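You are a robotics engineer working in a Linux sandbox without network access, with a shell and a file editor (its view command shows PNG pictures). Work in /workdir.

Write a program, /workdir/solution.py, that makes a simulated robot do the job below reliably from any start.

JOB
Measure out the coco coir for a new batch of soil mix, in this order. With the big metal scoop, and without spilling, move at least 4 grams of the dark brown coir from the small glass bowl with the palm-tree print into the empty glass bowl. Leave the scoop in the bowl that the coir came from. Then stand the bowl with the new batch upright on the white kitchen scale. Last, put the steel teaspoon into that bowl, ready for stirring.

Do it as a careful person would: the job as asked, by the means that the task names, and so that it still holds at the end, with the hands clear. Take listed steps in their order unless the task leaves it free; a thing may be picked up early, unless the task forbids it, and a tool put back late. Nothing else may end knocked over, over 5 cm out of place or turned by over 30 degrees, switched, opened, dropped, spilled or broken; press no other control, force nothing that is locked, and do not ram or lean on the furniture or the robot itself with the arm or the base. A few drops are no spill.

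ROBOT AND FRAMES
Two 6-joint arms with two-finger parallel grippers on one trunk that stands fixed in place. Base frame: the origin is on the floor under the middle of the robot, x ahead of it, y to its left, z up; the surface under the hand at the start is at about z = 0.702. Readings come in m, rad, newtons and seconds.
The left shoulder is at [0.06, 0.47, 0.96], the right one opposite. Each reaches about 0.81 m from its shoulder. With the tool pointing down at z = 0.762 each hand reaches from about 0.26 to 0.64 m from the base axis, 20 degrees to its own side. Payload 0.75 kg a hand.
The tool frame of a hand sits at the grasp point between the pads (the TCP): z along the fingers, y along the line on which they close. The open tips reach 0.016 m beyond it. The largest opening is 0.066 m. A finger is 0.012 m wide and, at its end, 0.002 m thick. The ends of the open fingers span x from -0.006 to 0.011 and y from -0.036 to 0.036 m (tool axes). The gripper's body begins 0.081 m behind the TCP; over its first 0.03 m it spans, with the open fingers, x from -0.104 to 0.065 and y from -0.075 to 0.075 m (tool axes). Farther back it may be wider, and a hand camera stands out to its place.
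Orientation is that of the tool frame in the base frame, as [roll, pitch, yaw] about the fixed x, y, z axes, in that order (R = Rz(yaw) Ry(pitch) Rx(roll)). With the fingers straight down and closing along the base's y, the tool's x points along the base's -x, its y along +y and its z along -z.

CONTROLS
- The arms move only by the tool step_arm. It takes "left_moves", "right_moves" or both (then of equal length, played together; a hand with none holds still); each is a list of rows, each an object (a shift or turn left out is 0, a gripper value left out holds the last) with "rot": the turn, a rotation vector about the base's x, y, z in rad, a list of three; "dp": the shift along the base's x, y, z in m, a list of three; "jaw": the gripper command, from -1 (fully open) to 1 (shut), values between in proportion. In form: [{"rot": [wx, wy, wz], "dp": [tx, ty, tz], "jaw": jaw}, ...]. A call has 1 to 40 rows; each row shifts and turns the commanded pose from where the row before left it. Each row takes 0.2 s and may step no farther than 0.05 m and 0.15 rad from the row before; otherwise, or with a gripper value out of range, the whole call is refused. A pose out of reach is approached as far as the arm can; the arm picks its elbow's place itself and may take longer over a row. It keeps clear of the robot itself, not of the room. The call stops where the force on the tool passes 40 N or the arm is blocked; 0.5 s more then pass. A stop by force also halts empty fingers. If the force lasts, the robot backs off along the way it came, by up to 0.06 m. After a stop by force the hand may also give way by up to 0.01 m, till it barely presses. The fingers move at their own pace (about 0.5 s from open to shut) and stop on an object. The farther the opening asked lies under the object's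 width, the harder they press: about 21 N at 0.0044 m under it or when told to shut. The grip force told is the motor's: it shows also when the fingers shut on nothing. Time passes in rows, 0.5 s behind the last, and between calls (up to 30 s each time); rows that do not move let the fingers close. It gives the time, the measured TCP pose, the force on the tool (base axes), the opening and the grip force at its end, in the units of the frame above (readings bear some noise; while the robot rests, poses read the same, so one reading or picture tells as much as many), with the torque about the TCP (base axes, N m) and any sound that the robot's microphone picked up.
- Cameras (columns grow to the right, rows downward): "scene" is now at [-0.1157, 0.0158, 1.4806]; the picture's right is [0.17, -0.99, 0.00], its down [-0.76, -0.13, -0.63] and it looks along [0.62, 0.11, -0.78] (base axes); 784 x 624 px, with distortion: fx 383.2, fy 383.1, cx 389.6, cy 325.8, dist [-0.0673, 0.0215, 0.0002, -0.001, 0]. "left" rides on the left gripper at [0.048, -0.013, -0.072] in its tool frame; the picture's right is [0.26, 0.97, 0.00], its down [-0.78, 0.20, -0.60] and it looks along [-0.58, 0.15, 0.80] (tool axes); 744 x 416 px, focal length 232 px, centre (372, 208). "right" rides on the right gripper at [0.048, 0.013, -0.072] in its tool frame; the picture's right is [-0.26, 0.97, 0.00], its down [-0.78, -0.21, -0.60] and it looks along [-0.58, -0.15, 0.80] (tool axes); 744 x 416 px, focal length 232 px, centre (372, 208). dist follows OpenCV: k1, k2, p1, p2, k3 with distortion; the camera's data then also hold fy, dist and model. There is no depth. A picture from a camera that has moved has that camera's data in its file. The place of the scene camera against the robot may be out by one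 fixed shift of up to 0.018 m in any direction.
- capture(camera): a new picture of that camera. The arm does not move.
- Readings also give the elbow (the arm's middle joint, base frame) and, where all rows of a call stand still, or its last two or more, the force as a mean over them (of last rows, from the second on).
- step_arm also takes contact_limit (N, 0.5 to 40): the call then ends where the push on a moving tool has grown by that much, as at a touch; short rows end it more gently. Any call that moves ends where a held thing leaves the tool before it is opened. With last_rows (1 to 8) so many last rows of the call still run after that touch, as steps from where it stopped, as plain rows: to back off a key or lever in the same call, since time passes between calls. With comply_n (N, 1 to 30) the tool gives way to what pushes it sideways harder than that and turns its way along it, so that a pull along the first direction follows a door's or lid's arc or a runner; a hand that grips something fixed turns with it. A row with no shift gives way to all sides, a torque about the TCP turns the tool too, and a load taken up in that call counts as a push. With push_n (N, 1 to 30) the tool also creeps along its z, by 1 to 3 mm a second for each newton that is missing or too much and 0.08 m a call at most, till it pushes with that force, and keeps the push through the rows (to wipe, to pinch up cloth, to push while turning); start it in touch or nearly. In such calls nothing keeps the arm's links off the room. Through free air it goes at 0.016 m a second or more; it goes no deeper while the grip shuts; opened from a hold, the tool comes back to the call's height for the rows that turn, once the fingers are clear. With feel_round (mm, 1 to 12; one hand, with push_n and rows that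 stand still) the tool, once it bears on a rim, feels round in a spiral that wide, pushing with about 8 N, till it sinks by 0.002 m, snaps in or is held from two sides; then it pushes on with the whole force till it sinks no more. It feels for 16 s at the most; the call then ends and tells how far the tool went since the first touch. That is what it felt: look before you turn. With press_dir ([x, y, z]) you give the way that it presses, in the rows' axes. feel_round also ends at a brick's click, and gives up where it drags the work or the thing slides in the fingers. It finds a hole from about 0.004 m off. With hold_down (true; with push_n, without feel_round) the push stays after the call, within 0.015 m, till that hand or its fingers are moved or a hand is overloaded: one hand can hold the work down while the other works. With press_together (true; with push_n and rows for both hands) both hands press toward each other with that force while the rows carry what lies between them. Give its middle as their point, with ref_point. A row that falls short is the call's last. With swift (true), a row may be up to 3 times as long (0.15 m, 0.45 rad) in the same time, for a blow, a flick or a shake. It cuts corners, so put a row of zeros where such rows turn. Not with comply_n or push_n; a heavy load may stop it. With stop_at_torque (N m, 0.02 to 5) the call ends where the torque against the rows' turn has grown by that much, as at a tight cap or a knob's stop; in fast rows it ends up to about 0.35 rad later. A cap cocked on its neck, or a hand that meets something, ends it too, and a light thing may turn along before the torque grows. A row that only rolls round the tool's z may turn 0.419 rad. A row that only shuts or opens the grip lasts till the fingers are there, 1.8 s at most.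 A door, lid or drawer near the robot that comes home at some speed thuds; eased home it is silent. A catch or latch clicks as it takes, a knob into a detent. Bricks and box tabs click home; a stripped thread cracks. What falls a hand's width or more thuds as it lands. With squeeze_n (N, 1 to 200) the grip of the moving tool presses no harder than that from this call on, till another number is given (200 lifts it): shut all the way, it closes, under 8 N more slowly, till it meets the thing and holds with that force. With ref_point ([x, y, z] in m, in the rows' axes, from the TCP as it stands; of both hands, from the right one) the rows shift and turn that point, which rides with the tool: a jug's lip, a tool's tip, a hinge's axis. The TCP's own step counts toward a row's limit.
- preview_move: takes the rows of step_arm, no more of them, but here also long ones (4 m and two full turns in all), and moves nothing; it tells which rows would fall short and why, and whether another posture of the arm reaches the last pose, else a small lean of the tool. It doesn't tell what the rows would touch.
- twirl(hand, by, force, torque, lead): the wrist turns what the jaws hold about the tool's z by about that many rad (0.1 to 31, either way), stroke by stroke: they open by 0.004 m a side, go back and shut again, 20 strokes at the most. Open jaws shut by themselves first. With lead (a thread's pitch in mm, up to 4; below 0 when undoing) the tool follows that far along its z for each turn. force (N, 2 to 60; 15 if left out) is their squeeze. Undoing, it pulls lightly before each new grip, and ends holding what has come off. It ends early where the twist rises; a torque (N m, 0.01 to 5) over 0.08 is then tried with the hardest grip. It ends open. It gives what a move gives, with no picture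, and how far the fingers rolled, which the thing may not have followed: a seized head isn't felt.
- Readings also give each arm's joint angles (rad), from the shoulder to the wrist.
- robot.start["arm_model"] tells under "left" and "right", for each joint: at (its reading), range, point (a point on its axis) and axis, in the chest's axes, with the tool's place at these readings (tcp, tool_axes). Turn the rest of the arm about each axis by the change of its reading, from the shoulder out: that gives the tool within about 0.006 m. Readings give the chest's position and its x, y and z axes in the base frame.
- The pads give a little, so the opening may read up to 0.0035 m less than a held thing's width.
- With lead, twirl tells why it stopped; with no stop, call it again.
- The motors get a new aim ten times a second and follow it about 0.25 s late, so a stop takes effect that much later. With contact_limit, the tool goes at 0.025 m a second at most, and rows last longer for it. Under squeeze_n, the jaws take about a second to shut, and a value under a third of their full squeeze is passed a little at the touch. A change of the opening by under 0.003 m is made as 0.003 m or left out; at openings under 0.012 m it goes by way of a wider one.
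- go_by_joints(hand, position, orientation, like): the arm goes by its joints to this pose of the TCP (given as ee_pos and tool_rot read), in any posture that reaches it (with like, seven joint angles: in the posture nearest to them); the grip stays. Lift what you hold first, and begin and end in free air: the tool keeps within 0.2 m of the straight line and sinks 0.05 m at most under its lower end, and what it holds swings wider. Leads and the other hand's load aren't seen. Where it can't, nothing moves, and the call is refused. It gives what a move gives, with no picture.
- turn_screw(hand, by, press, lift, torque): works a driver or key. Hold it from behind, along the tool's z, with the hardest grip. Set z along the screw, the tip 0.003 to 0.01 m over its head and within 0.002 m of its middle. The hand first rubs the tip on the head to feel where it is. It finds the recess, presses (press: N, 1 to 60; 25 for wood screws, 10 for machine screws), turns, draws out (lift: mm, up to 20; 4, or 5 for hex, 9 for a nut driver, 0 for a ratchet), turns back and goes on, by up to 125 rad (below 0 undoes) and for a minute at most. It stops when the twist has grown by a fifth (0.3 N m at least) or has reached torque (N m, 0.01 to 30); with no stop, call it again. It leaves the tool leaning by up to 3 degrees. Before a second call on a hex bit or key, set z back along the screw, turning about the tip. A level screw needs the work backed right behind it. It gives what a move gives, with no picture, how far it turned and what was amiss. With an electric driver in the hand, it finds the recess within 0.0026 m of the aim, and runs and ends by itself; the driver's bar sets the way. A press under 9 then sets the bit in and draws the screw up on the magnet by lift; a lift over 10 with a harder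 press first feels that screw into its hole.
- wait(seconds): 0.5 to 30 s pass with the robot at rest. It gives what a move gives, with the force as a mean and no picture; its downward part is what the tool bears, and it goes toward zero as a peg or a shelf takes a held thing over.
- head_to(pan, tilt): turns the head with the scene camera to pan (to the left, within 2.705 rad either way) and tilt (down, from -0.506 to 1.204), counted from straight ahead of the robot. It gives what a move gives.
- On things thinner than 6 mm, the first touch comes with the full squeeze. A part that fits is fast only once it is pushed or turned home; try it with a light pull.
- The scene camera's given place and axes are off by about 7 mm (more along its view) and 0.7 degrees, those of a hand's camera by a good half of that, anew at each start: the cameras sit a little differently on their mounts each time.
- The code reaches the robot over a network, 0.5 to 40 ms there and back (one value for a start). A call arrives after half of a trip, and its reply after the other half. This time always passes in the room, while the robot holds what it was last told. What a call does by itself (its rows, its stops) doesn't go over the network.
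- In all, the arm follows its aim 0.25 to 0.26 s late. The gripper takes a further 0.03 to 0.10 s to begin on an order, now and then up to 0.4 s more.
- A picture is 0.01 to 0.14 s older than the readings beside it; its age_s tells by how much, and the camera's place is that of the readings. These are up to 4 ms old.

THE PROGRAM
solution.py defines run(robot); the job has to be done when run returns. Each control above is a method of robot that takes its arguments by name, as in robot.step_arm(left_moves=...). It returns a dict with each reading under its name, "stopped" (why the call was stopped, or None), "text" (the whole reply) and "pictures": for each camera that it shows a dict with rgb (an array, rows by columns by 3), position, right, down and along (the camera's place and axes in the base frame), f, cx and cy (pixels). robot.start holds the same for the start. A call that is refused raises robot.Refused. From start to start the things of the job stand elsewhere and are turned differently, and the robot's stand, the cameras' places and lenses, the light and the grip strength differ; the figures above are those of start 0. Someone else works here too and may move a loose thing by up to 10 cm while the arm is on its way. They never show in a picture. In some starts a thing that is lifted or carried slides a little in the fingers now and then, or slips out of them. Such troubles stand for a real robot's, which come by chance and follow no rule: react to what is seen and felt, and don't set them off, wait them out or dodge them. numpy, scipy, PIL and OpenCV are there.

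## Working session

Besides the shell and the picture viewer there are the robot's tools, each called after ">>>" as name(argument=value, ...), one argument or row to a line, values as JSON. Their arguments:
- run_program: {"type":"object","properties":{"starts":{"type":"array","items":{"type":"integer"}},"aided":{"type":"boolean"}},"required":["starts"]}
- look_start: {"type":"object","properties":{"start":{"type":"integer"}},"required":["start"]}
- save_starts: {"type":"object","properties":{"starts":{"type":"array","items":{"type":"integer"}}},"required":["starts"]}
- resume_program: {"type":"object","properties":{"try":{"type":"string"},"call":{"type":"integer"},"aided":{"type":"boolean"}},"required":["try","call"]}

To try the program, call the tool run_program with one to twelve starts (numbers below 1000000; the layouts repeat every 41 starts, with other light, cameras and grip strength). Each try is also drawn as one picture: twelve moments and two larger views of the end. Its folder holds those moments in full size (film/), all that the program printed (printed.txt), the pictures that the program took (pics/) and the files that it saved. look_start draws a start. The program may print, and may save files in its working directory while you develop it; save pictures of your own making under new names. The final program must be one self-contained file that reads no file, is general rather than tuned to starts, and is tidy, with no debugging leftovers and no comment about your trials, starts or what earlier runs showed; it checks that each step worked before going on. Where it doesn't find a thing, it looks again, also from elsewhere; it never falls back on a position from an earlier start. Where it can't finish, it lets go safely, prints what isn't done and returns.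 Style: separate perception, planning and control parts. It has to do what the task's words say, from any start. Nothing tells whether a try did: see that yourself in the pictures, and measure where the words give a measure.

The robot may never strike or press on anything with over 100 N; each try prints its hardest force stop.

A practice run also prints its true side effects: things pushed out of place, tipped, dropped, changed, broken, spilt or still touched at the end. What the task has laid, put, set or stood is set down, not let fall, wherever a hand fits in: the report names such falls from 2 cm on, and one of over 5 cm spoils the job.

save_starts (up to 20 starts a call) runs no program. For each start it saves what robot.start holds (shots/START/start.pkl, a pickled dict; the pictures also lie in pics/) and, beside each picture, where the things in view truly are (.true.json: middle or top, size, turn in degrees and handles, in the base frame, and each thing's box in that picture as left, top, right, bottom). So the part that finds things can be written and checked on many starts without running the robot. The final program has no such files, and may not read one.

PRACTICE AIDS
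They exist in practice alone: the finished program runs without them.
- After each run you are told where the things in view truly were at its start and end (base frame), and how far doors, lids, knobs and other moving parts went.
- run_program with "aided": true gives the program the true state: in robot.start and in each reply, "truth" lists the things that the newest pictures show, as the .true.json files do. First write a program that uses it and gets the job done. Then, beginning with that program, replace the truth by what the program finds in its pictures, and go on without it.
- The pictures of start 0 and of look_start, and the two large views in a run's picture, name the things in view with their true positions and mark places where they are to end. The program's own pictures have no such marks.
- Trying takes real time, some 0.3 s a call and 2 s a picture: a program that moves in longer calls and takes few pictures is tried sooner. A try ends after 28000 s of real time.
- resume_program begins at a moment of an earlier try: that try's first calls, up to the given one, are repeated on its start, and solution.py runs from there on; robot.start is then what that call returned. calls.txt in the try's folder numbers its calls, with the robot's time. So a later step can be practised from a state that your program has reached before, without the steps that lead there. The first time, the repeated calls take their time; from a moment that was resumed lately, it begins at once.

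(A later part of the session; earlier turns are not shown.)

```bash
cd /workdir; cat src/50_planning.py
```

```text
# =============================================================================
# Planning
# =============================================================================

HEADINGS = np.radians(np.arange(-180, 180, 15))
TURNS = Pose(R=rot_z(HEADINGS))
HOVER = 0.05
MARGIN = 0.045
GAPE = 0.036
# The scoop, tip up, with its load over the middle of a bowl.
POISED = Pose(UP * (BATCH_BOWL.height + 0.06), rot_y(np.radians(-10))) @ Pose(-SCOOP.LOAD)


class World:
    """Where things stand, as last seen, and what has gone amiss.

    That is: the grips that failed, the poses from which things slipped out of the fingers,
    and how much of the safety margins is given up for want of room.
    """

    def __init__(self):
        self.poses = {}
        self.clutter = Clutter({}, [])
        self.failed_grips = []
        self.lost_at = {}
        self.leeway = 0.0

    def distance(self, points, ignore=()):
        """How far the points lie from the robot's base plate and from the things."""
        nearest = box_distance(points, *PLATE) - 0.008
        for shape, pose in self.poses.items():
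            if shape not in ignore:
                nearest = np.minimum(nearest, shape.distance(pose.inv().apply(points)))
        return nearest

    def scoop_over_bowls(self):
        """Whether the scoop's load is in or over one of the bowls, or between them."""
        line = np.linspace(self.poses[COIR_BOWL].p, self.poses[BATCH_BOWL].p, 5)
        return np.linalg.norm((line - self.poses[SCOOP].apply(SCOOP.LOAD))[:, :2], axis=1).min() < 0.07


def hold_across(point, lean, roll, flip):
    """Tool poses on a handle that lies along x: straight down, but leaning toward x and rolled about it."""
    return Pose(point, rot_x(roll) @ rot_y(np.pi - lean) @ rot_z(np.where(flip, 0, np.pi)))


def lowered(bowl, poses, points, gap):
    """The poses, in the bowl's frame, moved up or down till the points lie that gap over the glass."""
    return poses.shifted(bowl.lift(poses.apply(points), gap)[..., None] * UP)


def kept_over(poses, points, height):
    """The poses, raised where the points would lie under that height."""
    return poses.shifted(np.maximum(height - poses.apply(points)[..., 2].min(-1), 0)[..., None] * UP)


def digging(course, near_gap):
    """Poses of the scoop in the coir bowl, for its pitches (degrees) and its tip's places from the middle."""
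    pitch, place = np.transpose(course)
    R = rot_y(np.radians(pitch))
    poses = Pose(place[:, None] * [1, 0, 0] - turned(R, SCOOP.TIP), R)
    poses = lowered(COIR_BOWL, poses, SCOOP.hull, np.where(SCOOP.hull[:, 0] > 0.09, 0.002, near_gap))
    return kept_over(poses, SCOOP.handle_balls[:, :3], BATCH_BOWL.height + 0.026)


def pouring(aside, twist):
    """Poses of the scoop over the batch bowl's floor from level to past upright, tipping aside and twisting."""
    overturn = np.radians(98) + 0.15 * np.abs(aside)
    last = Pose(R=rot_z(twist) @ rot_exp(overturn[:, None] * heading(aside + np.pi / 2)))
    R = Pose().toward(last[:, None], np.arange(1, 9) / 8).R
    poses = lowered(BATCH_BOWL, Pose(-turned(R, SCOOP.LOAD), R), SCOOP.hull, 0.012)
    poses = kept_over(poses, SCOOP.hull, 0.04)
    return Pose.courses(POISED, *(poses[:, k] for k in range(8)))


def carrying(start, end, height, pivot):
    """Seven poses that lift a thing, take it across and set it down; it turns about its pivot on the way."""
    first, last = ((pose @ Pose(pivot)) for pose in (start, end))
    top = np.maximum(first.p[..., 2], last.p[..., 2]) + height
    first, last = (pose.shifted((top - pose.p[..., 2])[..., None] * UP) for pose in (first, last))
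    across = [first.toward(last, share) @ Pose(-pivot) for share in np.linspace(0, 1, 5)]
    return Pose.courses(start, *across, end)


def ferry_stops(poses):
    """Poses of the scoop, about level, with its load over the line between the bowls; and how awkward each is."""
    first, last = (poses[bowl].p + POISED.apply(SCOOP.LOAD) for bowl in (COIR_BOWL, BATCH_BOWL))
    shares = np.linspace(0, 1, int(np.linalg.norm(last - first) / 0.054) + 2)
    share, rise, pitch, roll, yaw = combinations(shares, [0.0, 0.035], np.radians([-12, 0, 14]),
                                                 np.radians([-14, 0, 14]), HEADINGS)
    stops = Pose(first + np.outer(share, last - first) + np.outer(rise, UP), rot_z(yaw) @ rot_y(pitch) @ rot_x(roll))
    low_over_rims = (rise == 0) & (share % 1 > 0)
    return stops @ Pose(-SCOOP.LOAD), 9 * (pitch + 0.21)**2 + 2 * np.abs(roll) + 0.4 * low_over_rims


def dipping(pose):
    """The scoop's poses from poised over the coir bowl to one in it, with its load over the bowl all the while."""
    load = Pose(SCOOP.LOAD)
    turning = (POISED @ load).toward((pose @ load).shifted(UP * 0.05), np.linspace(0, 1, 5))
    return Pose.chain(turning @ load.inv(), pose.shifted(UP * 0.025))


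def entered(ways, skipped):
    """The ways as they are and, at a cost, without their first poses: for a scoop that can't be held level."""
    late = ways[:, np.maximum(np.arange(ways.shape[1]), skipped)]
    return Pose(np.r_[ways.p, late.p], np.r_[ways.R, late.R]), np.repeat([0.0, 0.6], ways.shape[0])


def gape_for(askew):
    """How wide the fingers open for a thing that lies askew between them."""
    return GAPE if abs(bearing(askew.R[:, 0])) < 0.5 else 1.5 * GAPE


def closing_in(shape, tools, gape=GAPE):
    """Courses of the open hand toward holds: from hovering to as near as the table lets the fingertips come."""
    way = unit(-tools.R[..., 2] + (10 * UP if shape is SPOON else 0))
    lack = TABLE + 0.002 - tools.apply(HAND.tips(gape))[..., 2].min(-1)
    short = np.maximum(lack, 0) / np.maximum(way[..., 2], 0.3)
    return Pose.courses(*(tools.shifted(way * (short + more)[..., None]) for more in (HOVER, HOVER / 2, 0)))


def carried(shape, hold):
    """The balls of a held thing in the tool's frame."""
    return placed(hold.inv(), shape.balls)


def scoop_holds():
    """Holds on the scoop, how awkward each is, and how far askew the fingers may close.

    On the handle's neck, with the fingertips against the pan, it can't droop.
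    A pinch of the pan's wall only serves to move it.
    """
    lean, roll, flip = combinations(np.radians([0, 10, 20, 30, 40]), np.radians([-15, 0, 15, 30]), [False, True])
    neck = hold_across(np.zeros(3), lean, roll, flip)
    neck = neck.shifted(np.outer(neck.apply(HAND.tips(0.0))[..., 0].max(-1) + 0.001, [-1, 0, 0]))
    x, side, tilt, inward, turn = combinations([0.03, 0.06], [-1, 1], np.radians([-20, 0, 20]),
                                               np.radians([-5, 10, 25]), [False, True])
    wall = hold_across(np.c_[x, side * 0.036, 0.014 + 0 * x], tilt, -side * inward, turn)
    awkward = np.r_[0.5 * np.abs(roll - 0.1), 0.3 + np.abs(tilt) + 1.5 * np.abs(inward - 0.17)]
    return Pose.chain(neck, wall), awkward, np.zeros(1)


def spoon_holds():
    """The same for the teaspoon, with the tips of the shut fingers just over the table."""
    leans = np.radians([-52, -44, -36, -27, -15, 0, 15, 27, 36, 44, 52])
    rolls = np.radians([-17, -10, -5, 0, 5, 10, 17])
    x, lean, roll, flip = combinations([-0.035, -0.008, 0.012], leans, rolls, [False, True])
    holds = hold_across(np.c_[x, 0 * x, 0.005 + 0 * x], lean, roll, flip)
    holds = holds @ Pose([0, 0, -0.012])
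    holds = holds.shifted(np.outer(0.001 - holds.apply(HAND.tips(0.006))[..., 2].min(-1), UP))
    return holds, 0.8 * lean**2 + 12 * roll**2 + 20 * np.abs(x + 0.008), np.radians(np.arange(-56, 57, 14))


def cheapest(cost, failure):
    """The index of the least cost."""
    if not np.isfinite(cost).any():
        raise NoWay(failure)
    return np.unravel_index(np.argmin(cost), cost.shape)


STROKE = digging([(65, -0.028), (58, -0.016), (50, -0.001), (43, 0.014), (37, 0.028), (32, 0.035), (26, 0.038),
                  (19, 0.038), (12, 0.038), (4, 0.037), (-4, 0.035), (-12, 0.033)], 0.005)
STROKE = Pose.chain(dipping(STROKE[0]), STROKE, POISED)
BEDDING = digging([(55, -0.008), (45, 0.012), (37, 0.028), (31, 0.039)], 0.003)
BEDDING = Pose.chain(dipping(BEDDING[0]), BEDDING, digging([(29, 0.04)], 0.0))
POUR_ASIDE, POUR_TWIST = combinations(np.radians([-20, 0, 20]), np.radians(np.arange(-120, 121, 30)))
POURS = pouring(POUR_ASIDE, POUR_TWIST)
HOLDS = {SCOOP: scoop_holds(), SPOON: spoon_holds()}


class Planner:
    """Finds moves for one arm that it can reach and that keep clear of everything."""

    def __init__(self, arm, other, world):
        self.arm, self.other, self.world = arm, other, world

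    def tightness(self, q, opening, load, ignore, margin=0.0):
        """For each posture: the least clearance of forearm, hand and load, and a cost for passing close."""
        elbow, wrist, tool = self.arm.kin.links(q)
        parts = [(HAND.fingers(opening), 0.006), (HAND.BODY, 0.03)] + ([] if load is None else [(load, 0.02)])
        riding = np.concatenate([part for part, _ in parts])
        fore = wrist[..., None, :] + np.linspace(0.15, 1, 6)[:, None] * (elbow - wrist)[..., None, :]
        middles = np.concatenate([tool.apply(riding[:, :3]), fore], -2)
        radii = np.r_[riding[:, 3], [0.04] * 6]
        room = np.concatenate([[room] * len(part) for part, room in parts] + [[0.03] * 6])
        firm = np.where(room < 0.03, 0.0, 0.005)
        clear = self.world.distance(middles, ignore) - radii - firm
        if self.other not in ignore:
            clear = np.minimum(clear, ball_distance(middles, self.other.bulk()) - radii - 0.02)
        clear = np.minimum(clear, middles[..., 2] - radii - TABLE + 0.004 - 4 * firm)
        room = np.maximum(room, margin) - firm
        cost = 30 * np.maximum(room - clear, 0).max(-1)
        cost += 60 * np.maximum(room + radii - self.world.clutter.distance(middles), 0).max(-1)
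        return clear.min(-1) + self.world.leeway, cost

    def rate(self, tools, opening, load=None, ignore=(), margin=0.0):
        """A cost for each course of tool poses (the last axis); infinite where it can't be followed."""
        q = self.arm.inverse(tools)
        room, steps = self.arm.room(q).min(-1), np.abs(np.diff(q, axis=-2))
        able = (room > 0.04) & (steps.max((-1, -2), initial=0) < 1.2)
        cost = np.where(able, 8 * np.maximum(0.45 - room, 0)**2 + 0.05 * steps[..., [3, 5]].sum((-1, -2)), np.inf)
        places = np.argwhere(able)
        for k in range(0, len(places), 200):
            index = tuple(places[k:k + 200].T)
            clear, tight = self.tightness(q[index], opening, load, ignore, margin)
            cost[index] += np.where(clear.min(-1) > 0.6 * margin, tight.max(-1), np.inf)
        return cost

    def route(self, goal, load=None, ignore=()):
        """Joint angles by which the arm gets to the goal's: straight, or rising and drawing in on the way."""
        start, opening = self.arm.target(), self.arm.opening()

        def ways_out(q):
            tool = self.arm.forward(q)
            inward = unit((self.arm.kin.shoulder - tool.p) * [1, 1, 0])
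            shifts = [UP * 0.06, UP * 0.14, UP * 0.14 + inward * 0.06, UP * 0.22 + inward * 0.1, -0.08 * tool.R[:, 2]]
            steps = self.arm.inverse(tool.shifted(np.array(shifts)))
            return [[]] + [[step] for step in steps if self.arm.room(step) > 0 and np.abs(step - q).max() < 1.5]

        least = min(0.01, self.tightness(np.array([start, goal]), opening, load, ignore)[0].min() - 0.002)
        middle = (start + goal) / 2
        routes = [[start, *out, *via, *home, goal] for out in ways_out(start) for home in ways_out(goal)
                  for via in ([], [np.r_[middle[0], PARKED[1:3], middle[3:]]])]
        costs = []
        for route in routes:
            legs = np.abs(np.diff(route, axis=0)) @ [1, 1, 1, 0.3, 0.5, 0.3]
            dense = np.concatenate([np.linspace(a, b, int(leg / 0.06) + 2)
                                    for a, b, leg in zip(route, route[1:], legs)])
            clear, tight = self.tightness(dense, opening, load, ignore, MARGIN)
            costs.append(0.5 * legs.sum() + tight.sum() if clear.min() > least else np.inf)
            if len(costs) == 1 and tight.max() == 0:
                break
        return routes[cheapest(np.array(costs), f"the {self.arm.side} arm finds no free way")[0]][1:]

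    def rising(self, load, ignore):
        """The tool's way up by a hand's width at most; a load under the plate's edge is drawn out first."""
        out, aside, height = combinations([0.0, 0.03, 0.06, 0.09], [0.0, -0.04, 0.04], [0.02, 0.05, 0.08, 0.11])
        lifted = self.arm.pose().shifted(UP * 0.012)
        drawn = lifted.shifted(np.c_[out, aside, 0 * out])
        ways = Pose.courses(lifted, *(drawn.shifted(np.outer(share * height, UP)) for share in (0.0, 0.3, 0.6, 1.0)))
        cost = self.rate(ways[:, 1:], 0.018, load, ignore) + 8 * np.hypot(out, aside) - 20 * height
        return ways[cost.argmin()]

    def view(self, points, distance, toward=None, unlike=()):
        """The cost and pose of the best view of the points: clear of the fingers, along a direction, and a new one."""
        point, camera = (points.min(0) + points.max(0)) / 2, self.arm.camera
        around, dip, roll, farther, nod = combinations(HEADINGS[::2], np.radians([28, 40, 55, 70, 85]), HEADINGS[::2],
                                                       [0.0, 0.06, 0.14, 0.25], [0.25, 0.45])
        aim = rot_z(around) @ rot_y(np.pi / 2 + dip) @ rot_z(roll)
        sight = aim[..., 2]
        R = aim @ rot_x(-0.07 * self.arm.kin.sign) @ rot_y(nod)
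        tools = Pose(point - (distance + farther)[:, None] * sight - turned(R, camera.pose.p), R)
        cost = 1 - sight @ unit(-UP if toward is None else toward) + 4 * farther
        cost += 0.04 * np.abs(self.arm.inverse(tools) - self.arm.target()).sum(-1)
        cost += 2.5 * (1 - camera.shows(tools.inv().apply(points)).mean(-1))
        line = point - sight[:, None] * np.linspace(0.06, distance, 5)[:, None]
        cost += 20 * np.maximum(0.03 - ball_distance(line, self.other.bulk()).min(-1), 0)
        for eye in unlike:
            cost += 6 * np.maximum(sight @ unit(point - eye) - 0.8, 0)
        cost += 2 * self.rate(tools[:, None], FULL_OPENING, margin=MARGIN)
        return cost.min(), tools[cost.argmin()]

    def reaching(self, shape, poses, holds, gape=GAPE):
        """The cost of closing in on the thing, or of drawing back from it, at these poses with these holds."""
        tools = poses @ holds
        courses = closing_in(shape, tools, gape)[..., ::2]
        short = np.linalg.norm(tools.p - courses[..., -1].p, axis=-1)
        allowed = SPOON.underside(holds.apply([0, 0, 0.012])[..., 0]) - 0.001 if shape is SPOON else 0.007
        cost = self.rate(courses, gape, ignore=(shape, self.other)) + np.where(short < allowed, 80 * short, np.inf)
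        for failed in self.world.failed_grips:
            alike = (tools.R * failed.R).sum((-1, -2)) > 2.9
            cost += 0.5 * (alike & (np.linalg.norm(tools.p - failed.p, axis=-1) < 0.02))
        return cost

    def picking(self, shape):
        """For each hold on a utensil: the turn that the closing fingers give it, and the cost of taking it so."""
        holds, awkward, skews = HOLDS[shape]
        pivots = holds.apply([0, 0, 0.012]) * [1, 0, 0]
        askew = Pose(pivots, rot_z(skews)[:, None]) @ Pose(-pivots)
        gripped = self.world.poses[shape] @ askew
        reach = np.array([self.reaching(shape, gripped[k], holds, gape_for(askew[k, 0])) for k in range(len(skews))])
        bumping = self.world.distance(gripped.apply(shape.balls[::4, :3]), (shape,)).min(-1) < 0.012
        reach += 2 * skews[:, None]**2 + 4 * np.abs(skews[:, None]) * bumping
        return askew[reach.argmin(0), np.arange(len(awkward))], reach.min(0) + awkward

    def free_places(self, shape):
        """Poses near a utensil's present one in which it can lie on the table."""
        here = self.world.poses[shape]
        x, y, yaw = combinations(np.arange(-0.2, 0.13, 0.04), np.arange(-0.2, 0.21, 0.04), HEADINGS)
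        places = Pose(np.c_[here.p[0] + x, here.p[1] + y, np.full(len(x), TABLE)], rot_z(yaw)) @ shape.LYING
        points = places.apply(shape.balls[::2, :3])
        free = (self.world.distance(points, (shape,)).min(-1) > 0.025) & (points[..., 0].min(-1) > PLATE[1, 0] + 0.03)
        free &= places.p[:, 1] < self.world.poses[SCALE].p[1]
        return places[free & (self.world.clutter.distance(points).min(-1) > 0.02)]

    def shifting(self, shape, places, worth):
        """The best way to move a utensil to one of the places: its cost, the hold, its turn and the way."""
        askew, reach = self.picking(shape)
        first = np.argsort(reach)[:8]
        holds, askew, reach = HOLDS[shape][0][first], askew[first], reach[first]
        leaving = self.reaching(shape, places, holds[:, None])
        best = np.argsort(worth + 0.3 * leaving.min(0))[:60]
        heights = np.array([0.012, 0.04] if shape is SCOOP else [0.012, 0.04, 0.1])
        ways = carrying((self.world.poses[shape] @ askew)[:, None, None], places[best][:, None], heights, shape.GRIP)
        cost = np.stack([self.rate(ways[k][..., 1:-1] @ holds[k], 0.018, carried(shape, holds[k]), (shape, self.other))
                         for k in range(len(first))])
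        cost = 0.3 * (cost + leaving[:, best, None]) + worth[best, None] + 3 * heights + reach[:, None, None]
        k, place, height = np.unravel_index(cost.argmin(), cost.shape)
        return cost.min(), holds[k], askew[k], ways[k, place, height]

    def wielding(self, ways, hold):
        """The cost of the scoop's ways in a bowl: hand and handle have to keep clear."""
        return self.rate(ways @ hold, 0.018, placed(hold.inv(), SCOOP.handle_balls), (SCOOP, self.other))

    def ferries(self, starts, ends, hold):
        """The cost of taking the level scoop from each start to each end, and a function that gives such a way."""
        stops, cost = ferry_stops(self.world.poses)
        cost += self.rate(stops[:, None] @ hold, 0.018, carried(SCOOP, hold), (SCOOP, self.other))
        poses, first = Pose.chain(starts, ends, stops[np.isfinite(cost)]), starts.shape[0]
        cost = np.r_[np.zeros(first + ends.shape[0]), cost[np.isfinite(cost)]]
        loads = poses.apply(SCOOP.LOAD)
        marks = np.c_[self.arm.inverse(poses @ hold) / 0.45, loads / 0.06]
        widest = cdist(marks, marks, "chebyshev")
        linked = widest < 1
        widest = np.where(cdist(loads[:first, :2], loads[:, :2]) < 0.06, widest[:first], np.inf)
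        linked[:first] = widest < np.clip(1.3 * widest[:, first:].min(1, keepdims=True), 1, 4)
        links = linked * (0.005 + cdist(marks, marks)) * (0.05 + 0.1 * (cost + cost[:, None]))
        total, before = dijkstra(links, indices=range(first), return_predecessors=True)

        def way(start, end):
            visited = [first + end]
            while visited[0] != start:
                visited.insert(0, before[start, visited[0]])
            return poses[visited]

        return total[:, first:first + ends.shape[0]], way

    def joining(self, ways, cost, hold):
        """The best of these ways for the scoop as it is now: the ferry over the rims to its start, and the way."""
        cheapest(cost, "the scoop can't be used as it is held")
        ways, cost = ways[np.isfinite(cost)], cost[np.isfinite(cost)]
        start = kept_over(self.world.poses[SCOOP], SCOOP.hull, TABLE + BATCH_BOWL.height + 0.02)
        fares, ferry = self.ferries(start[None], ways[:, 0], hold)
        best, = cheapest(cost + fares[0], "the scoop can't be brought there")
        return ferry(0, best), ways[best]

    def pours(self, hold):
        """The best pours into the batch bowl for each heading, beginning poised over it, and their costs."""
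        headings = self.world.poses[BATCH_BOWL] @ TURNS
        cost = self.wielding(headings[:, None, None] @ POURS[:, [1, 2, 4, 6, 8]], hold) + 0.4 * np.abs(POUR_ASIDE)
        ways, late = entered(headings[:, None] @ POURS[cost.argmin(1)], 1)
        return ways, self.wielding(ways, hold) + late + 0.4 * np.abs(np.tile(POUR_ASIDE[cost.argmin(1)], 2))

    def strokes(self, hold):
        """Strokes through the coir, and their costs with the pour that follows."""
        strokes = (self.world.poses[COIR_BOWL] @ TURNS)[:, None] @ STROKE
        cost = self.wielding(strokes, hold)
        able = np.isfinite(cost)
        if able.any():
            pours, pour_cost = self.pours(hold)
            best = np.argsort(pour_cost)[:10]
            cost[able] += (self.ferries(strokes[able, -1], pours[best, 0], hold)[0] + pour_cost[best]).min(1)
        return strokes, cost

    def scoop_use(self, holds):
        """What the later work costs with each hold on the scoop."""
        return np.array([self.strokes(holds[k])[1].min() if x < 0 else np.inf for k, x in enumerate(holds.p[:, 0])])

    def beddings(self, hold, next_hold=None):
        """Ways to lay the scoop into the coir bowl, with costs: fit for the next hold, or else out of the way."""
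        ways, cost = entered((self.world.poses[COIR_BOWL] @ TURNS)[:, None] @ BEDDING, 2)
        cost += self.wielding(ways, hold) + self.reaching(SCOOP, ways[:, -1], hold)
        if next_hold:
            return ways, cost + 3 * np.tile(np.minimum(self.strokes(next_hold)[1], 3), 2)
        handle = ways[:, -1].apply([-0.09, 0, 0])
        for shape in (BATCH_BOWL, SPOON):
            cost += 6 * np.maximum(0.24 - np.linalg.norm((handle - self.world.poses[shape].p)[:, :2], axis=1), 0)
        return ways, cost

    def bowl_grip(self, bowl, goal):
        """A hold on the bowl's rim from which it can be stood at the goal."""
        around, lean, flip = combinations(HEADINGS, np.radians([-30, -15, 0, 15, 30]), [False, True])
        level = bowl.height - 0.014
        wall = np.array([0, np.interp(level, bowl.levels, bowl.radii) - bowl.WALL / 2, level])
        holds = Pose(R=rot_z(around)) @ hold_across(wall, lean, np.radians(-12), flip)
        standing = self.world.poses[bowl]
        cost = self.reaching(bowl, standing, holds) + np.abs(lean)
        best = np.argsort(cost)[:40]
        cost = cost[best] + [self.bowl_ways(bowl, standing, holds[k], goal)[1].min() for k in best]
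        return holds[best[cheapest(cost, f"the {bowl.name} can't be reached")]]

    def bowl_ways(self, bowl, start, hold, goal):
        """Ways to stand the held bowl upright at the goal, turned more or less, and their costs."""
        turns = np.radians(np.arange(-120, 121, 15))
        ends = Pose(goal, rot_z(bearing(start.R[:, 0]) + turns))
        rise = max(goal[2], TABLE + SCALE.PAN[2]) + 0.028 - max(goal[2], start.p[2])
        ways = carrying(start, ends, max(rise, 0.0), np.zeros(3))
        ignore = (bowl, SCALE, SPOON, self.other)
        cost = self.rate(ways @ hold, 0.004, ignore=ignore) + 0.3 * np.abs(turns)
        return ways, cost + self.reaching(bowl, ends, hold)

    def spoon_use(self, holds):
        """What laying the teaspoon into the batch bowl costs with each hold."""
        return self.spoon_ways(holds[:, None, None])[1].min(-1)

    def spoon_ways(self, hold):
        """Ways to lay the held teaspoon on the batch bowl's floor with its handle on the rim, and their costs."""
        R = rot_y(np.radians(38))
        leaning = lowered(BATCH_BOWL, Pose([0.02, 0, 0] - turned(R, SPOON.TIP), R), SPOON.hull, 0.003)
        ways = (self.world.poses[BATCH_BOWL] @ TURNS)[:, None] @ leaning.shifted(np.outer([0.09, 0.03, 0], UP))
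        return ways, self.rate(ways @ hold, 0.02, ignore=(SPOON, self.other))


def plan_pick(planners, shape, use_of):
    """How to pick up a utensil: the arm's side, a hold, the turn that the closing fingers give it, and a way.

    The way is None if the hold serves for the later work, whose cost use_of tells.
    Otherwise it lays the utensil where a better hold can be had.
    """
    holds, awkward, _ = HOLDS[shape]
    patience = 5.0 if shape is SCOOP and planners[0].world.scoop_over_bowls() else 1.2
    uses = np.array([use_of(planner, holds) + awkward for planner in planners])
    user = cheapest(uses, f"the {shape.name} can't be brought where it is needed")[0]
    options = []
    for planner, use in zip(planners, uses):
        askew, reach = planner.picking(shape)
        k = np.argmin(reach + use)
        options.append((reach[k] + use[k], planner.arm.side, holds[k], askew[k], None))
    if min(option[0] for option in options) > uses.min() + patience:
        places, later = planners[user].free_places(shape), np.argsort(uses[user])[:8]
        distance, angle = planners[user].world.poses[shape].gap(places)
        worth = (planners[user].reaching(shape, places[:, None], holds[later]) + uses[user, later]).min(-1)
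        for planner in planners:
            if np.isfinite(worth).any() and np.isfinite(planner.picking(shape)[1]).any():
                cost, *move = planner.shifting(shape, places, worth + 1.5 * distance + 0.1 * angle)
                options.append((cost + 0.5, planner.arm.side, *move))
    best, = cheapest(np.array([option[0] for option in options]), f"the {shape.name} can't be picked up where it lies")
    return options[best][1:]
```

```bash
cd /workdir; cat src/15_shapes.py src/20_control.py
```

```text
# =============================================================================
# Shapes
#
# Each tells how far points lie from it, gives balls (x, y, z, radius) that cover it, and its outline
# as an eye sees it: points, their tangents, and the side on which the picture shows more of its CUE.
# =============================================================================

def balls(points, radius):
    points = np.reshape(points, (-1, 3))
    return np.c_[points, np.broadcast_to(radius, len(points))]


def block(low, high, radius):
    """Balls that fill a box."""
    axes = [np.linspace(a + radius, b - radius, int((b - a - 2 * radius) / (1.5 * radius)) + 2)
            for a, b in zip(low, high)]
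    return balls(np.column_stack(combinations(*axes)), radius)


def placed(pose, cover):
    return balls(pose.apply(cover[:, :3]), cover[:, 3])


def ball_distance(points, cover):
    nearest = np.full(points.shape[:-1], np.inf)
    for *middle, radius in cover:
        nearest = np.minimum(nearest, np.linalg.norm(points - middle, axis=-1) - radius)
    return nearest


def box_distance(points, low, high):
    beyond = np.maximum(np.asarray(low) - points, points - np.asarray(high))
    return np.linalg.norm(np.maximum(beyond, 0), axis=-1) + np.minimum(beyond.max(-1), 0)


def ring(radius, height, count):
    return heading(np.arange(count) * 2 * np.pi / count) * radius + UP * height


def contour(corners, count):
    """Points at even steps along a line that has the thing on its left, with tangents and inward directions."""
    length = np.r_[0, np.cumsum(np.linalg.norm(np.diff(corners, axis=0), axis=1))]
    ends = np.column_stack([np.interp(np.linspace(0, length[-1], count + 1), length, c) for c in np.transpose(corners)])
    tangents = unit(np.diff(ends, axis=0))
    return np.array([(ends[1:] + ends[:-1]) / 2, tangents, np.cross(UP, tangents)])


def edge_line(stations):
    """The upper edge of a utensil, from its rear end round its tip and back."""
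    return np.r_[stations[:, :3] * [1, -1, 1], stations[::-1, :3]]


class Bowl:
    """A round glass bowl; its frame lies under the middle of its foot."""

    WALL, FLOOR, REACH = 0.0035, 0.006, 0.09
    CUE, EDGES = "dark", {"dark": 1.0}

    def __init__(self, name, radius, height):
        self.name, self.radius, self.height = name, radius, height
        self.MIDDLE = UP * height * 0.7
        self.radii = radius * np.array([0.55, 0.76, 0.86, 0.945, 1.0])
        self.levels = height * np.array([0.0, 0.27, 0.48, 0.685, 1.0])
        self.hull = np.concatenate([ring(r, z, 24) for r, z in zip(self.radii, self.levels)])
        self.balls = balls(self.hull, 0.0)
        r, z = np.meshgrid(np.arange(300) / 1000, np.arange(300) / 1000, indexing="ij")
        outer = np.interp(z, self.levels, self.radii)
        glass = (z <= height) & (r <= outer) & ((r >= outer - self.WALL) | (z <= self.FLOOR))
        self.table = ndimage.distance_transform_edt(~glass) / 1000

    def distance(self, points):
        r, z = np.hypot(points[..., 0], points[..., 1]), points[..., 2]
        return self.table[tuple(np.clip(v * 1000 + 0.5, 0, 299).astype(int) for v in (r, z))]

    def covers(self, point):
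        return np.hypot(*point[:2]) < 0.7 * self.radius

    def outline(self, eye):
        """The rim; the glass under it looks dark."""
        outward = ring(1.0, 0.0, 96)
        wall = -UP - 0.18 * outward
        facing = (np.cross(np.cross(UP, outward), wall) * (eye - UP * self.height - self.radius * outward)).sum(1) < 0
        points = outward * (self.radius - np.where(facing, 0.003, 0.0))[:, None] + UP * self.height
        return points, np.cross(UP, outward), wall

    def lift(self, points, gap):
        """How far the points have to rise to lie that gap clear of the bowl."""
        r = np.hypot(points[..., 0], points[..., 1])
        inside = np.interp(r + self.WALL + gap, self.radii, self.levels)
        surface = np.where(r < self.radius + gap, np.maximum(inside, self.FLOOR), 0.0)
        return (surface + gap - points[..., 2]).max(-1)


class Scoop:
    """The scoop; its frame lies where the handle meets the pan, x to the tip, z up."""

    name = "scoop"
    # Along the pan: x, half its width, the height of its rim and that of its keel.
    STATIONS = np.array([[0, 35.5, 10.5, -22.5], [40, 37.4, 10.7, -23.3], [70, 37.6, 10.0, -24.0],
                         [86, 37.3, 6.6, -24.0], [105, 35.6, -1.3, -23.3], [114, 31.0, -5.5, -22.5],
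                         [121, 24.8, -9.2, -21.5], [128, 13.0, -16.0, -20.0], [131, 0.5, -18.9, -19.0]]) / 1000
    TIP = np.array([0.131, 0.0, -0.019])
    MIDDLE = np.array([0.02, 0.0, 0.0])
    LOAD = np.array([0.105, 0.0, -0.005])
    GRIP = np.array([-0.025, 0.0, 0.0])
    # Along the handle: x and its radius.
    HANDLE = np.array([[-91, 0], [-89.5, 5], [-86, 8], [-80, 9.8], [-68, 10.5], [-50, 9.3], [-35, 7.9], [-20, 7.5],
                       [-5, 8]]) / 1000
    LYING = Pose([0, 0, 0.0225])
    FACE = np.column_stack(combinations(np.linspace(0.02, 0.1, 6), [-0.015, 0, 0.015], [-0.01]))
    REACH, CUE, EDGES = 0.14, "grey", {"grey": 1.0, "dark": 0.6}

    def __init__(self):
        stations = np.r_[np.arange(0, 0.12, 0.004), np.arange(0.12, 0.131, 0.002), 0.131]
        self.hull = np.concatenate([self.section(x, 13) for x in stations])
        self.handle_balls = balls(np.linspace([-0.08, 0, 0], [-0.01, 0, 0], 6), 0.01)
        self.balls = np.r_[balls([self.section(x, 7) for x in np.linspace(0, 0.13, 9)], 0.0), self.handle_balls]
        rim = edge_line(self.STATIONS)
        self.rim = np.concatenate([contour(rim, 72), contour(rim[[-1, 0]], 18)], 1)
        self.handle = contour(edge_line(np.c_[self.HANDLE[::-1] * [1, -1], 0 * self.HANDLE[:, 0]]), 40)

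    def outline(self, eye):
        """The pan's rim, and the handle's sides as they face the eye."""
        return np.concatenate([self.rim, self.handle @ rot_x(np.arctan2(-eye[1], eye[2])).T], 1)

    def section(self, x, count):
        """Points across the pan, from rim to rim."""
        width, rim, keel = (np.interp(x, self.STATIONS[:, 0], column) for column in self.STATIONS.T[1:])
        radius = (width**2 + (rim - keel)**2) / (2 * (rim - keel))
        angle = np.linspace(-1, 1, count) * np.arctan2(width, radius - rim + keel)
        return np.c_[np.full(count, x), radius * np.sin(angle), keel + radius * (1 - np.cos(angle))]

    def distance(self, points):
        return np.minimum(box_distance(points, [0, -0.037, -0.024], [0.13, 0.037, 0.011]),
                          box_distance(points, [-0.09, -0.008, -0.008], [0, 0.008, 0.008]))


class Spoon:
    """The teaspoon; its frame lies on the table under its middle, x to its bowl."""

    name = "teaspoon"
    # Along it: x, half its width, the height of its edge and that of its underside.
    STATIONS = np.array([[-70, 1.5, 2, 0], [-65, 4, 2.5, 0.5], [-45, 3.7, 5, 3], [-18, 2.8, 9, 7], [10, 2, 13, 11],
                         [23, 2.5, 13, 11], [29, 8, 11, 6], [37, 13, 9.5, 1.5], [47, 14.5, 8.5, 0],
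                         [58, 12, 8, 1], [66, 7, 8, 4], [70, 1, 8, 7]]) / 1000
    MIDDLE = np.array([0.0, 0.0, 0.007])
    BALANCE = np.array([0.012, 0.0, 0.007])
    GRIP = np.array([-0.005, 0.0, 0.01])
    LYING = Pose()
    TIP = np.array([0.07, 0.0, 0.007])
    FACE = STATIONS[1:-1, :3] * [1, 0, 1]
    REACH, CUE, EDGES = 0.08, "grey", {"grey": 1.0}

    def __init__(self):
        x = np.linspace(-0.07, 0.07, 57)
        width, edge, keel = (np.interp(x, self.STATIONS[:, 0], column) for column in self.STATIONS.T[1:])
        self.hull = np.r_[np.c_[x, width, edge], np.c_[x, -width, edge], np.c_[x, 0 * x, keel]]
        self.balls = balls(self.hull[::4], 0.0)
        self.edge = contour(edge_line(self.STATIONS), 90)

    def outline(self, eye):
        return self.edge

    def underside(self, x):
        return np.interp(x, self.STATIONS[:, 0], self.STATIONS[:, 3])

    def distance(self, points):
        return box_distance(points, [-0.07, -0.012, 0], [0.07, 0.012, 0.013])


class SpoonHandle(Spoon):
    """What shows of the teaspoon in a bowl: its handle, darker than the ground."""

    CUE, EDGES = "dark", {"dark": 1.0, "grey": 1.0}

    def outline(self, eye):
        return self.edge[:, self.edge[0, :, 0] < 0.02]


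class Scale:
    """The kitchen scale; its frame lies under its middle, x from the display to the pan."""

    name = "scale"
    HALF, CORNER = np.array([0.11, 0.085]), 0.016
    MIDDLE = np.array([0.0, 0.0, 0.018])
    PAN = np.array([0.018, 0.0, 0.018])
    FACE = np.column_stack(combinations(np.linspace(-0.1, 0.1, 6), np.linspace(-0.075, 0.075, 5), [0.018]))
    REACH, CUE, EDGES = 0.145, "grey", {"grey": 1.0}

    def __init__(self):
        turn = np.radians(np.r_[0:91:30, 90:181:30, 180:271:30, 270:361:30])
        middles = np.repeat([[1, 1], [-1, 1], [-1, -1], [1, -1]], 4, 0) * (self.HALF - self.CORNER)
        corners = np.c_[middles, np.full(16, 0.017)] + self.CORNER * heading(turn)
        self.edge = contour(np.r_[corners, corners[:1]], 100)
        self.hull = np.r_[corners, corners * [1, 1, 0]]

    def outline(self, eye):
        """The upper edge; the lower one where the side faces the eye."""
        points, tangents, inward = self.edge
        return points - 0.013 * np.outer(((eye - points) * inward).sum(1) < 0, UP), tangents, inward

    def beside(self, points):
        """How far the points lie outside its edge, as seen from above."""
        return box_distance(points[..., :2], self.CORNER - self.HALF, self.HALF - self.CORNER) - self.CORNER

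    def covers(self, point):
        return self.beside(point) < 0

    def distance(self, points):
        return box_distance(np.stack([self.beside(points), points[..., 2]], -1), [-1, -1], [0, self.PAN[2]])


class Hand:
    """The gripper, in the tool's frame."""

    # Along a finger: z, its radius there, and x of the two balls that cover it.
    FINGER = np.array([[12, 3, -3, 8], [3, 4.5, -2, 8], [-10, 6.5, -2, 10], [-25, 10, -2, 13],
                       [-45, 14, -3, 22], [-65, 18, -3, 22]]) / 1000
    BODY = np.r_[block([-0.04, -0.08, -0.14], [0.045, 0.08, -0.078], 0.022),
                 block([-0.11, -0.027, -0.13], [-0.03, 0.027, -0.076], 0.018),
                 balls([[0.045, 0, -0.088]], 0.026), balls([[0, 0, -0.16], [0, 0, -0.2]], 0.045)]
    BULK = np.array([[0, 0, -0.03, 0.05], [0, 0.04, -0.1, 0.06], [0, -0.04, -0.1, 0.06],
                     [-0.07, 0, -0.1, 0.05], [0, 0, -0.18, 0.055]])

    def wedges(self, opening):
        """Corners whose hull covers each finger as the hand's own camera sees it."""
        cuts = [(0.017, 0.012, -0.007, 0.004), (-0.025, 0.022, -0.013, 0.017), (-0.064, 0.015, -0.02, 0.08)]
        corners = np.array([[x, y + opening / 2, z] for z, front, rear, thick in cuts
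                            for x in (front, rear) for y in (-0.0005, thick)])
        return corners, corners * [1, -1, 1]

    def tips(self, opening):
        return np.column_stack(combinations([-0.006, 0.011], np.array([-1, 1]) * (opening / 2 + 0.002), [0.016]))

    def fingers(self, opening):
        return np.array([[x, side * (opening / 2 + radius), z, radius]
                         for side in (1, -1) for z, radius, *across in self.FINGER for x in across])


COIR_BOWL = Bowl("coir bowl", 0.072, 0.073)
BATCH_BOWL = Bowl("batch bowl", 0.085, 0.081)
SCOOP, SPOON, SPOON_HANDLE, SCALE, HAND = Scoop(), Spoon(), SpoonHandle(), Scale(), Hand()


# =============================================================================
# Control
# =============================================================================

PARKED = np.array([-0.15, -0.35, 1.9, 0.0, 1.5, 0.0])
FULL_OPENING = 0.066
WOOD = np.array([1.0, 0.743, 0.49])


def white_balance(view):
    """Gains for red, green and blue with which the table shows in the usual colour of its wood."""
    colours = view.sample(view.rgb, Grid(0.22, 0.55, -0.4, 0.35, 0.005).points(TABLE)).reshape(-1, 3).astype(float)
    wood = colours[(colours[:, 0] > 1.5 * colours[:, 2]) & (colours[:, 0] > 60)]
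    return np.clip(WOOD / np.median(wood / wood[:, :1], axis=0), 0.8, 1.25) if len(wood) > 200 else np.ones(3)


class Arm:
    """Moves one arm along paths of true joint angles.

    The true angles are the read ones plus offsets that calibration finds. The joints sag under
    the arm's weight and trail by their friction, so the command leads by that much.
    """

    PLAY = np.array([0.0022, 0.017, 0.0065, 0.002, 0.003, 0.0016])
    # The outstretched arm sags toward the shoulder's end, so its command stays short of it.
    SPARE = np.array([0.0, 0.028, 0.0, 0.0, 0.0, 0.0])

    def __init__(self, rig, side):
        self.rig, self.side = rig, side
        self.kin = Kinematics(side, rig.reading)
        self.offsets = np.zeros(6)
        self.base_error = np.zeros(3)
        self.mount_error = np.zeros(6)
        self.way = np.zeros(6)
        self.anchor()
        self.camera = View(rig.reading["pictures"][side], side)
        self.camera.pose = self.read_pose().inv() @ self.camera.pose
        for wedge in HAND.wedges(FULL_OPENING):
            self.camera.hide(wedge)

    def read(self, name):
        return self.rig.reading[f"{self.side}_{name}"]

    def read_pose(self):
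        return Pose(self.read("ee_pos"), Rotation.from_euler("xyz", self.read("tool_rot")).as_matrix())

    def read_joints(self):
        return self.kin.inverse(self.read_pose())

    def joints(self):
        return self.read_joints() + self.offsets

    def target(self):
        """The joint angles that were last asked for."""
        return self.goal + self.offsets

    def forward(self, q):
        return self.kin.forward(q).shifted(self.base_error)

    def pose(self):
        return self.forward(self.joints())

    def inverse(self, tool):
        return self.kin.inverse(tool.shifted(-self.base_error))

    def room(self, q):
        """How far the joints are from their ends, from a straight elbow and a straight wrist."""
        read = q - self.offsets
        low = np.maximum(self.kin.low, [-np.inf, -np.inf, 0.55, -np.inf, 0.15, -np.inf])
        return np.minimum(read - low, self.kin.high + self.SPARE - read).min(-1)

    def bulk(self):
        """A few large balls that cover the whole arm."""
        elbow, wrist, tool = self.kin.links(self.joints())
        return np.r_[balls(np.linspace(self.kin.shoulder, elbow, 5), 0.07), balls(np.linspace(elbow, wrist, 7), 0.05),
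                     placed(tool, HAND.BULK)]

    def cover(self, with_hand):
        """Balls that cover the arm closely."""
        elbow, wrist, tool = self.kin.links(self.joints())
        links = np.r_[balls(np.linspace(self.kin.shoulder, elbow, 8), 0.045),
                      balls(np.linspace(elbow, wrist, 10), 0.038)]
        return np.r_[links, placed(tool, np.r_[HAND.fingers(self.opening()), HAND.BODY])] if with_hand else links

    def opening(self):
        return self.read("opening")

    def command(self, q):
        """The pose to ask for so that the joints come to rest at these readings."""
        return self.kin.forward(q - self.kin.sag(q) + self.way * self.PLAY)

    def anchor(self):
        """Reckon from the present reading what pose the arm was last told."""
        self.goal = self.read_joints()
        self.aim = self.command(self.goal)

    def _rows_to(self, read_goal):
        self.way = np.clip(self.way + (read_goal - self.goal) / 0.004, -1, 1)
        self.goal = read_goal
        aim = self.command(read_goal)
        distance, angle = self.aim.gap(aim)
        n = int(max(distance / 0.048, angle / 0.145)) + 1
        row = {"dp": ((aim.p - self.aim.p) / n).tolist(), "rot": (rot_log(aim.R @ self.aim.R.T) / n).tolist()}
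        self.aim = aim
        return [dict(row) for _ in range(n)]

    def _send(self, rows, **options):
        for k in range(0, len(rows), 40):
            self.rig.reading = self.rig.robot.step_arm(**{f"{self.side}_moves": rows[k:k + 40]}, **options)
            stopped = self.rig.reading["stopped"] or ("out of reach" in self.rig.reading["text"] and "it fell short")
            if stopped:
                self.way = np.zeros(6)
                self.anchor()
                raise Trouble(f"the {self.side} arm stopped: {stopped}")

    def follow(self, path, **options):
        """Play the joint angles, one set to a row."""
        self._send([row for q in path for row in self._rows_to(q - self.offsets)], **options)

    def glide(self, path, speed=0.035, turn=0.12):
        """Go straight in joint space from each set of joint angles to the next."""
        dense, here = [], self.target()
        for q in path:
            distance = self.forward(here).gap(self.forward(q))[0]
            n = int(max(distance / speed, np.abs(q - here).max() / turn)) + 1
            dense += [here + (q - here) * (k + 1) / n for k in range(n)]
            here = q
        self.follow(dense + [here])
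        self.anchor()

    def settle(self):
        """Come to rest in free air, so that the next move makes up for what the last one missed."""
        self.rig.reading = self.rig.robot.wait(seconds=0.5)
        self.anchor()

    def grip(self, width, **options):
        """Move the fingers to an opening; zero shuts them on whatever lies between."""
        jaw = float(np.clip(1 - 2 * width / FULL_OPENING, -1, 1))
        self._send([{"jaw": jaw}, {"jaw": jaw}], **options)


class Rig:
    """The robot's two arms and three cameras."""

    def __init__(self, robot):
        self.robot = robot
        self.reading = robot.start
        self.arms = {side: Arm(self, side) for side in SIDES}
        self.scene_error = np.zeros(6)
        self.gains = {name: white_balance(View(picture, name)) for name, picture in robot.start["pictures"].items()}

    def aim_head(self, pan, tilt):
        self.reading = self.robot.head_to(pan=pan, tilt=tilt)

    def look(self, name):
        """A new picture, with the camera's pose as calibration has it and the robot's own parts masked."""
        arm = self.arms.get(name)
        if arm:
            self.reading = self.robot.wait(seconds=0.5)
        view = View(self.robot.capture(camera=name)["pictures"][name], name)
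        view.rgb = cv2.transform(view.rgb, np.diag(self.gains[name]))
        if arm:
            view.joints = arm.read_joints()
            view.mount = arm.kin.forward(view.joints).inv() @ view.pose
        self.place_camera(view)
        view.hide_robot(np.concatenate([other.cover(other is not arm) for other in self.arms.values()]))
        if arm:
            for wedge in HAND.wedges(arm.opening() + (0.012 if arm.opening() < 0.02 else 0)):
                view.hide((view.pose @ view.mount.inv()).apply(wedge))
        return view

    def place_camera(self, view):
        if view.name in SIDES:
            arm = self.arms[view.name]
            view.pose = arm.forward(view.joints + arm.offsets).nudged(arm.mount_error) @ view.mount
        else:
            view.pose = view.mount.nudged(self.scene_error)
```

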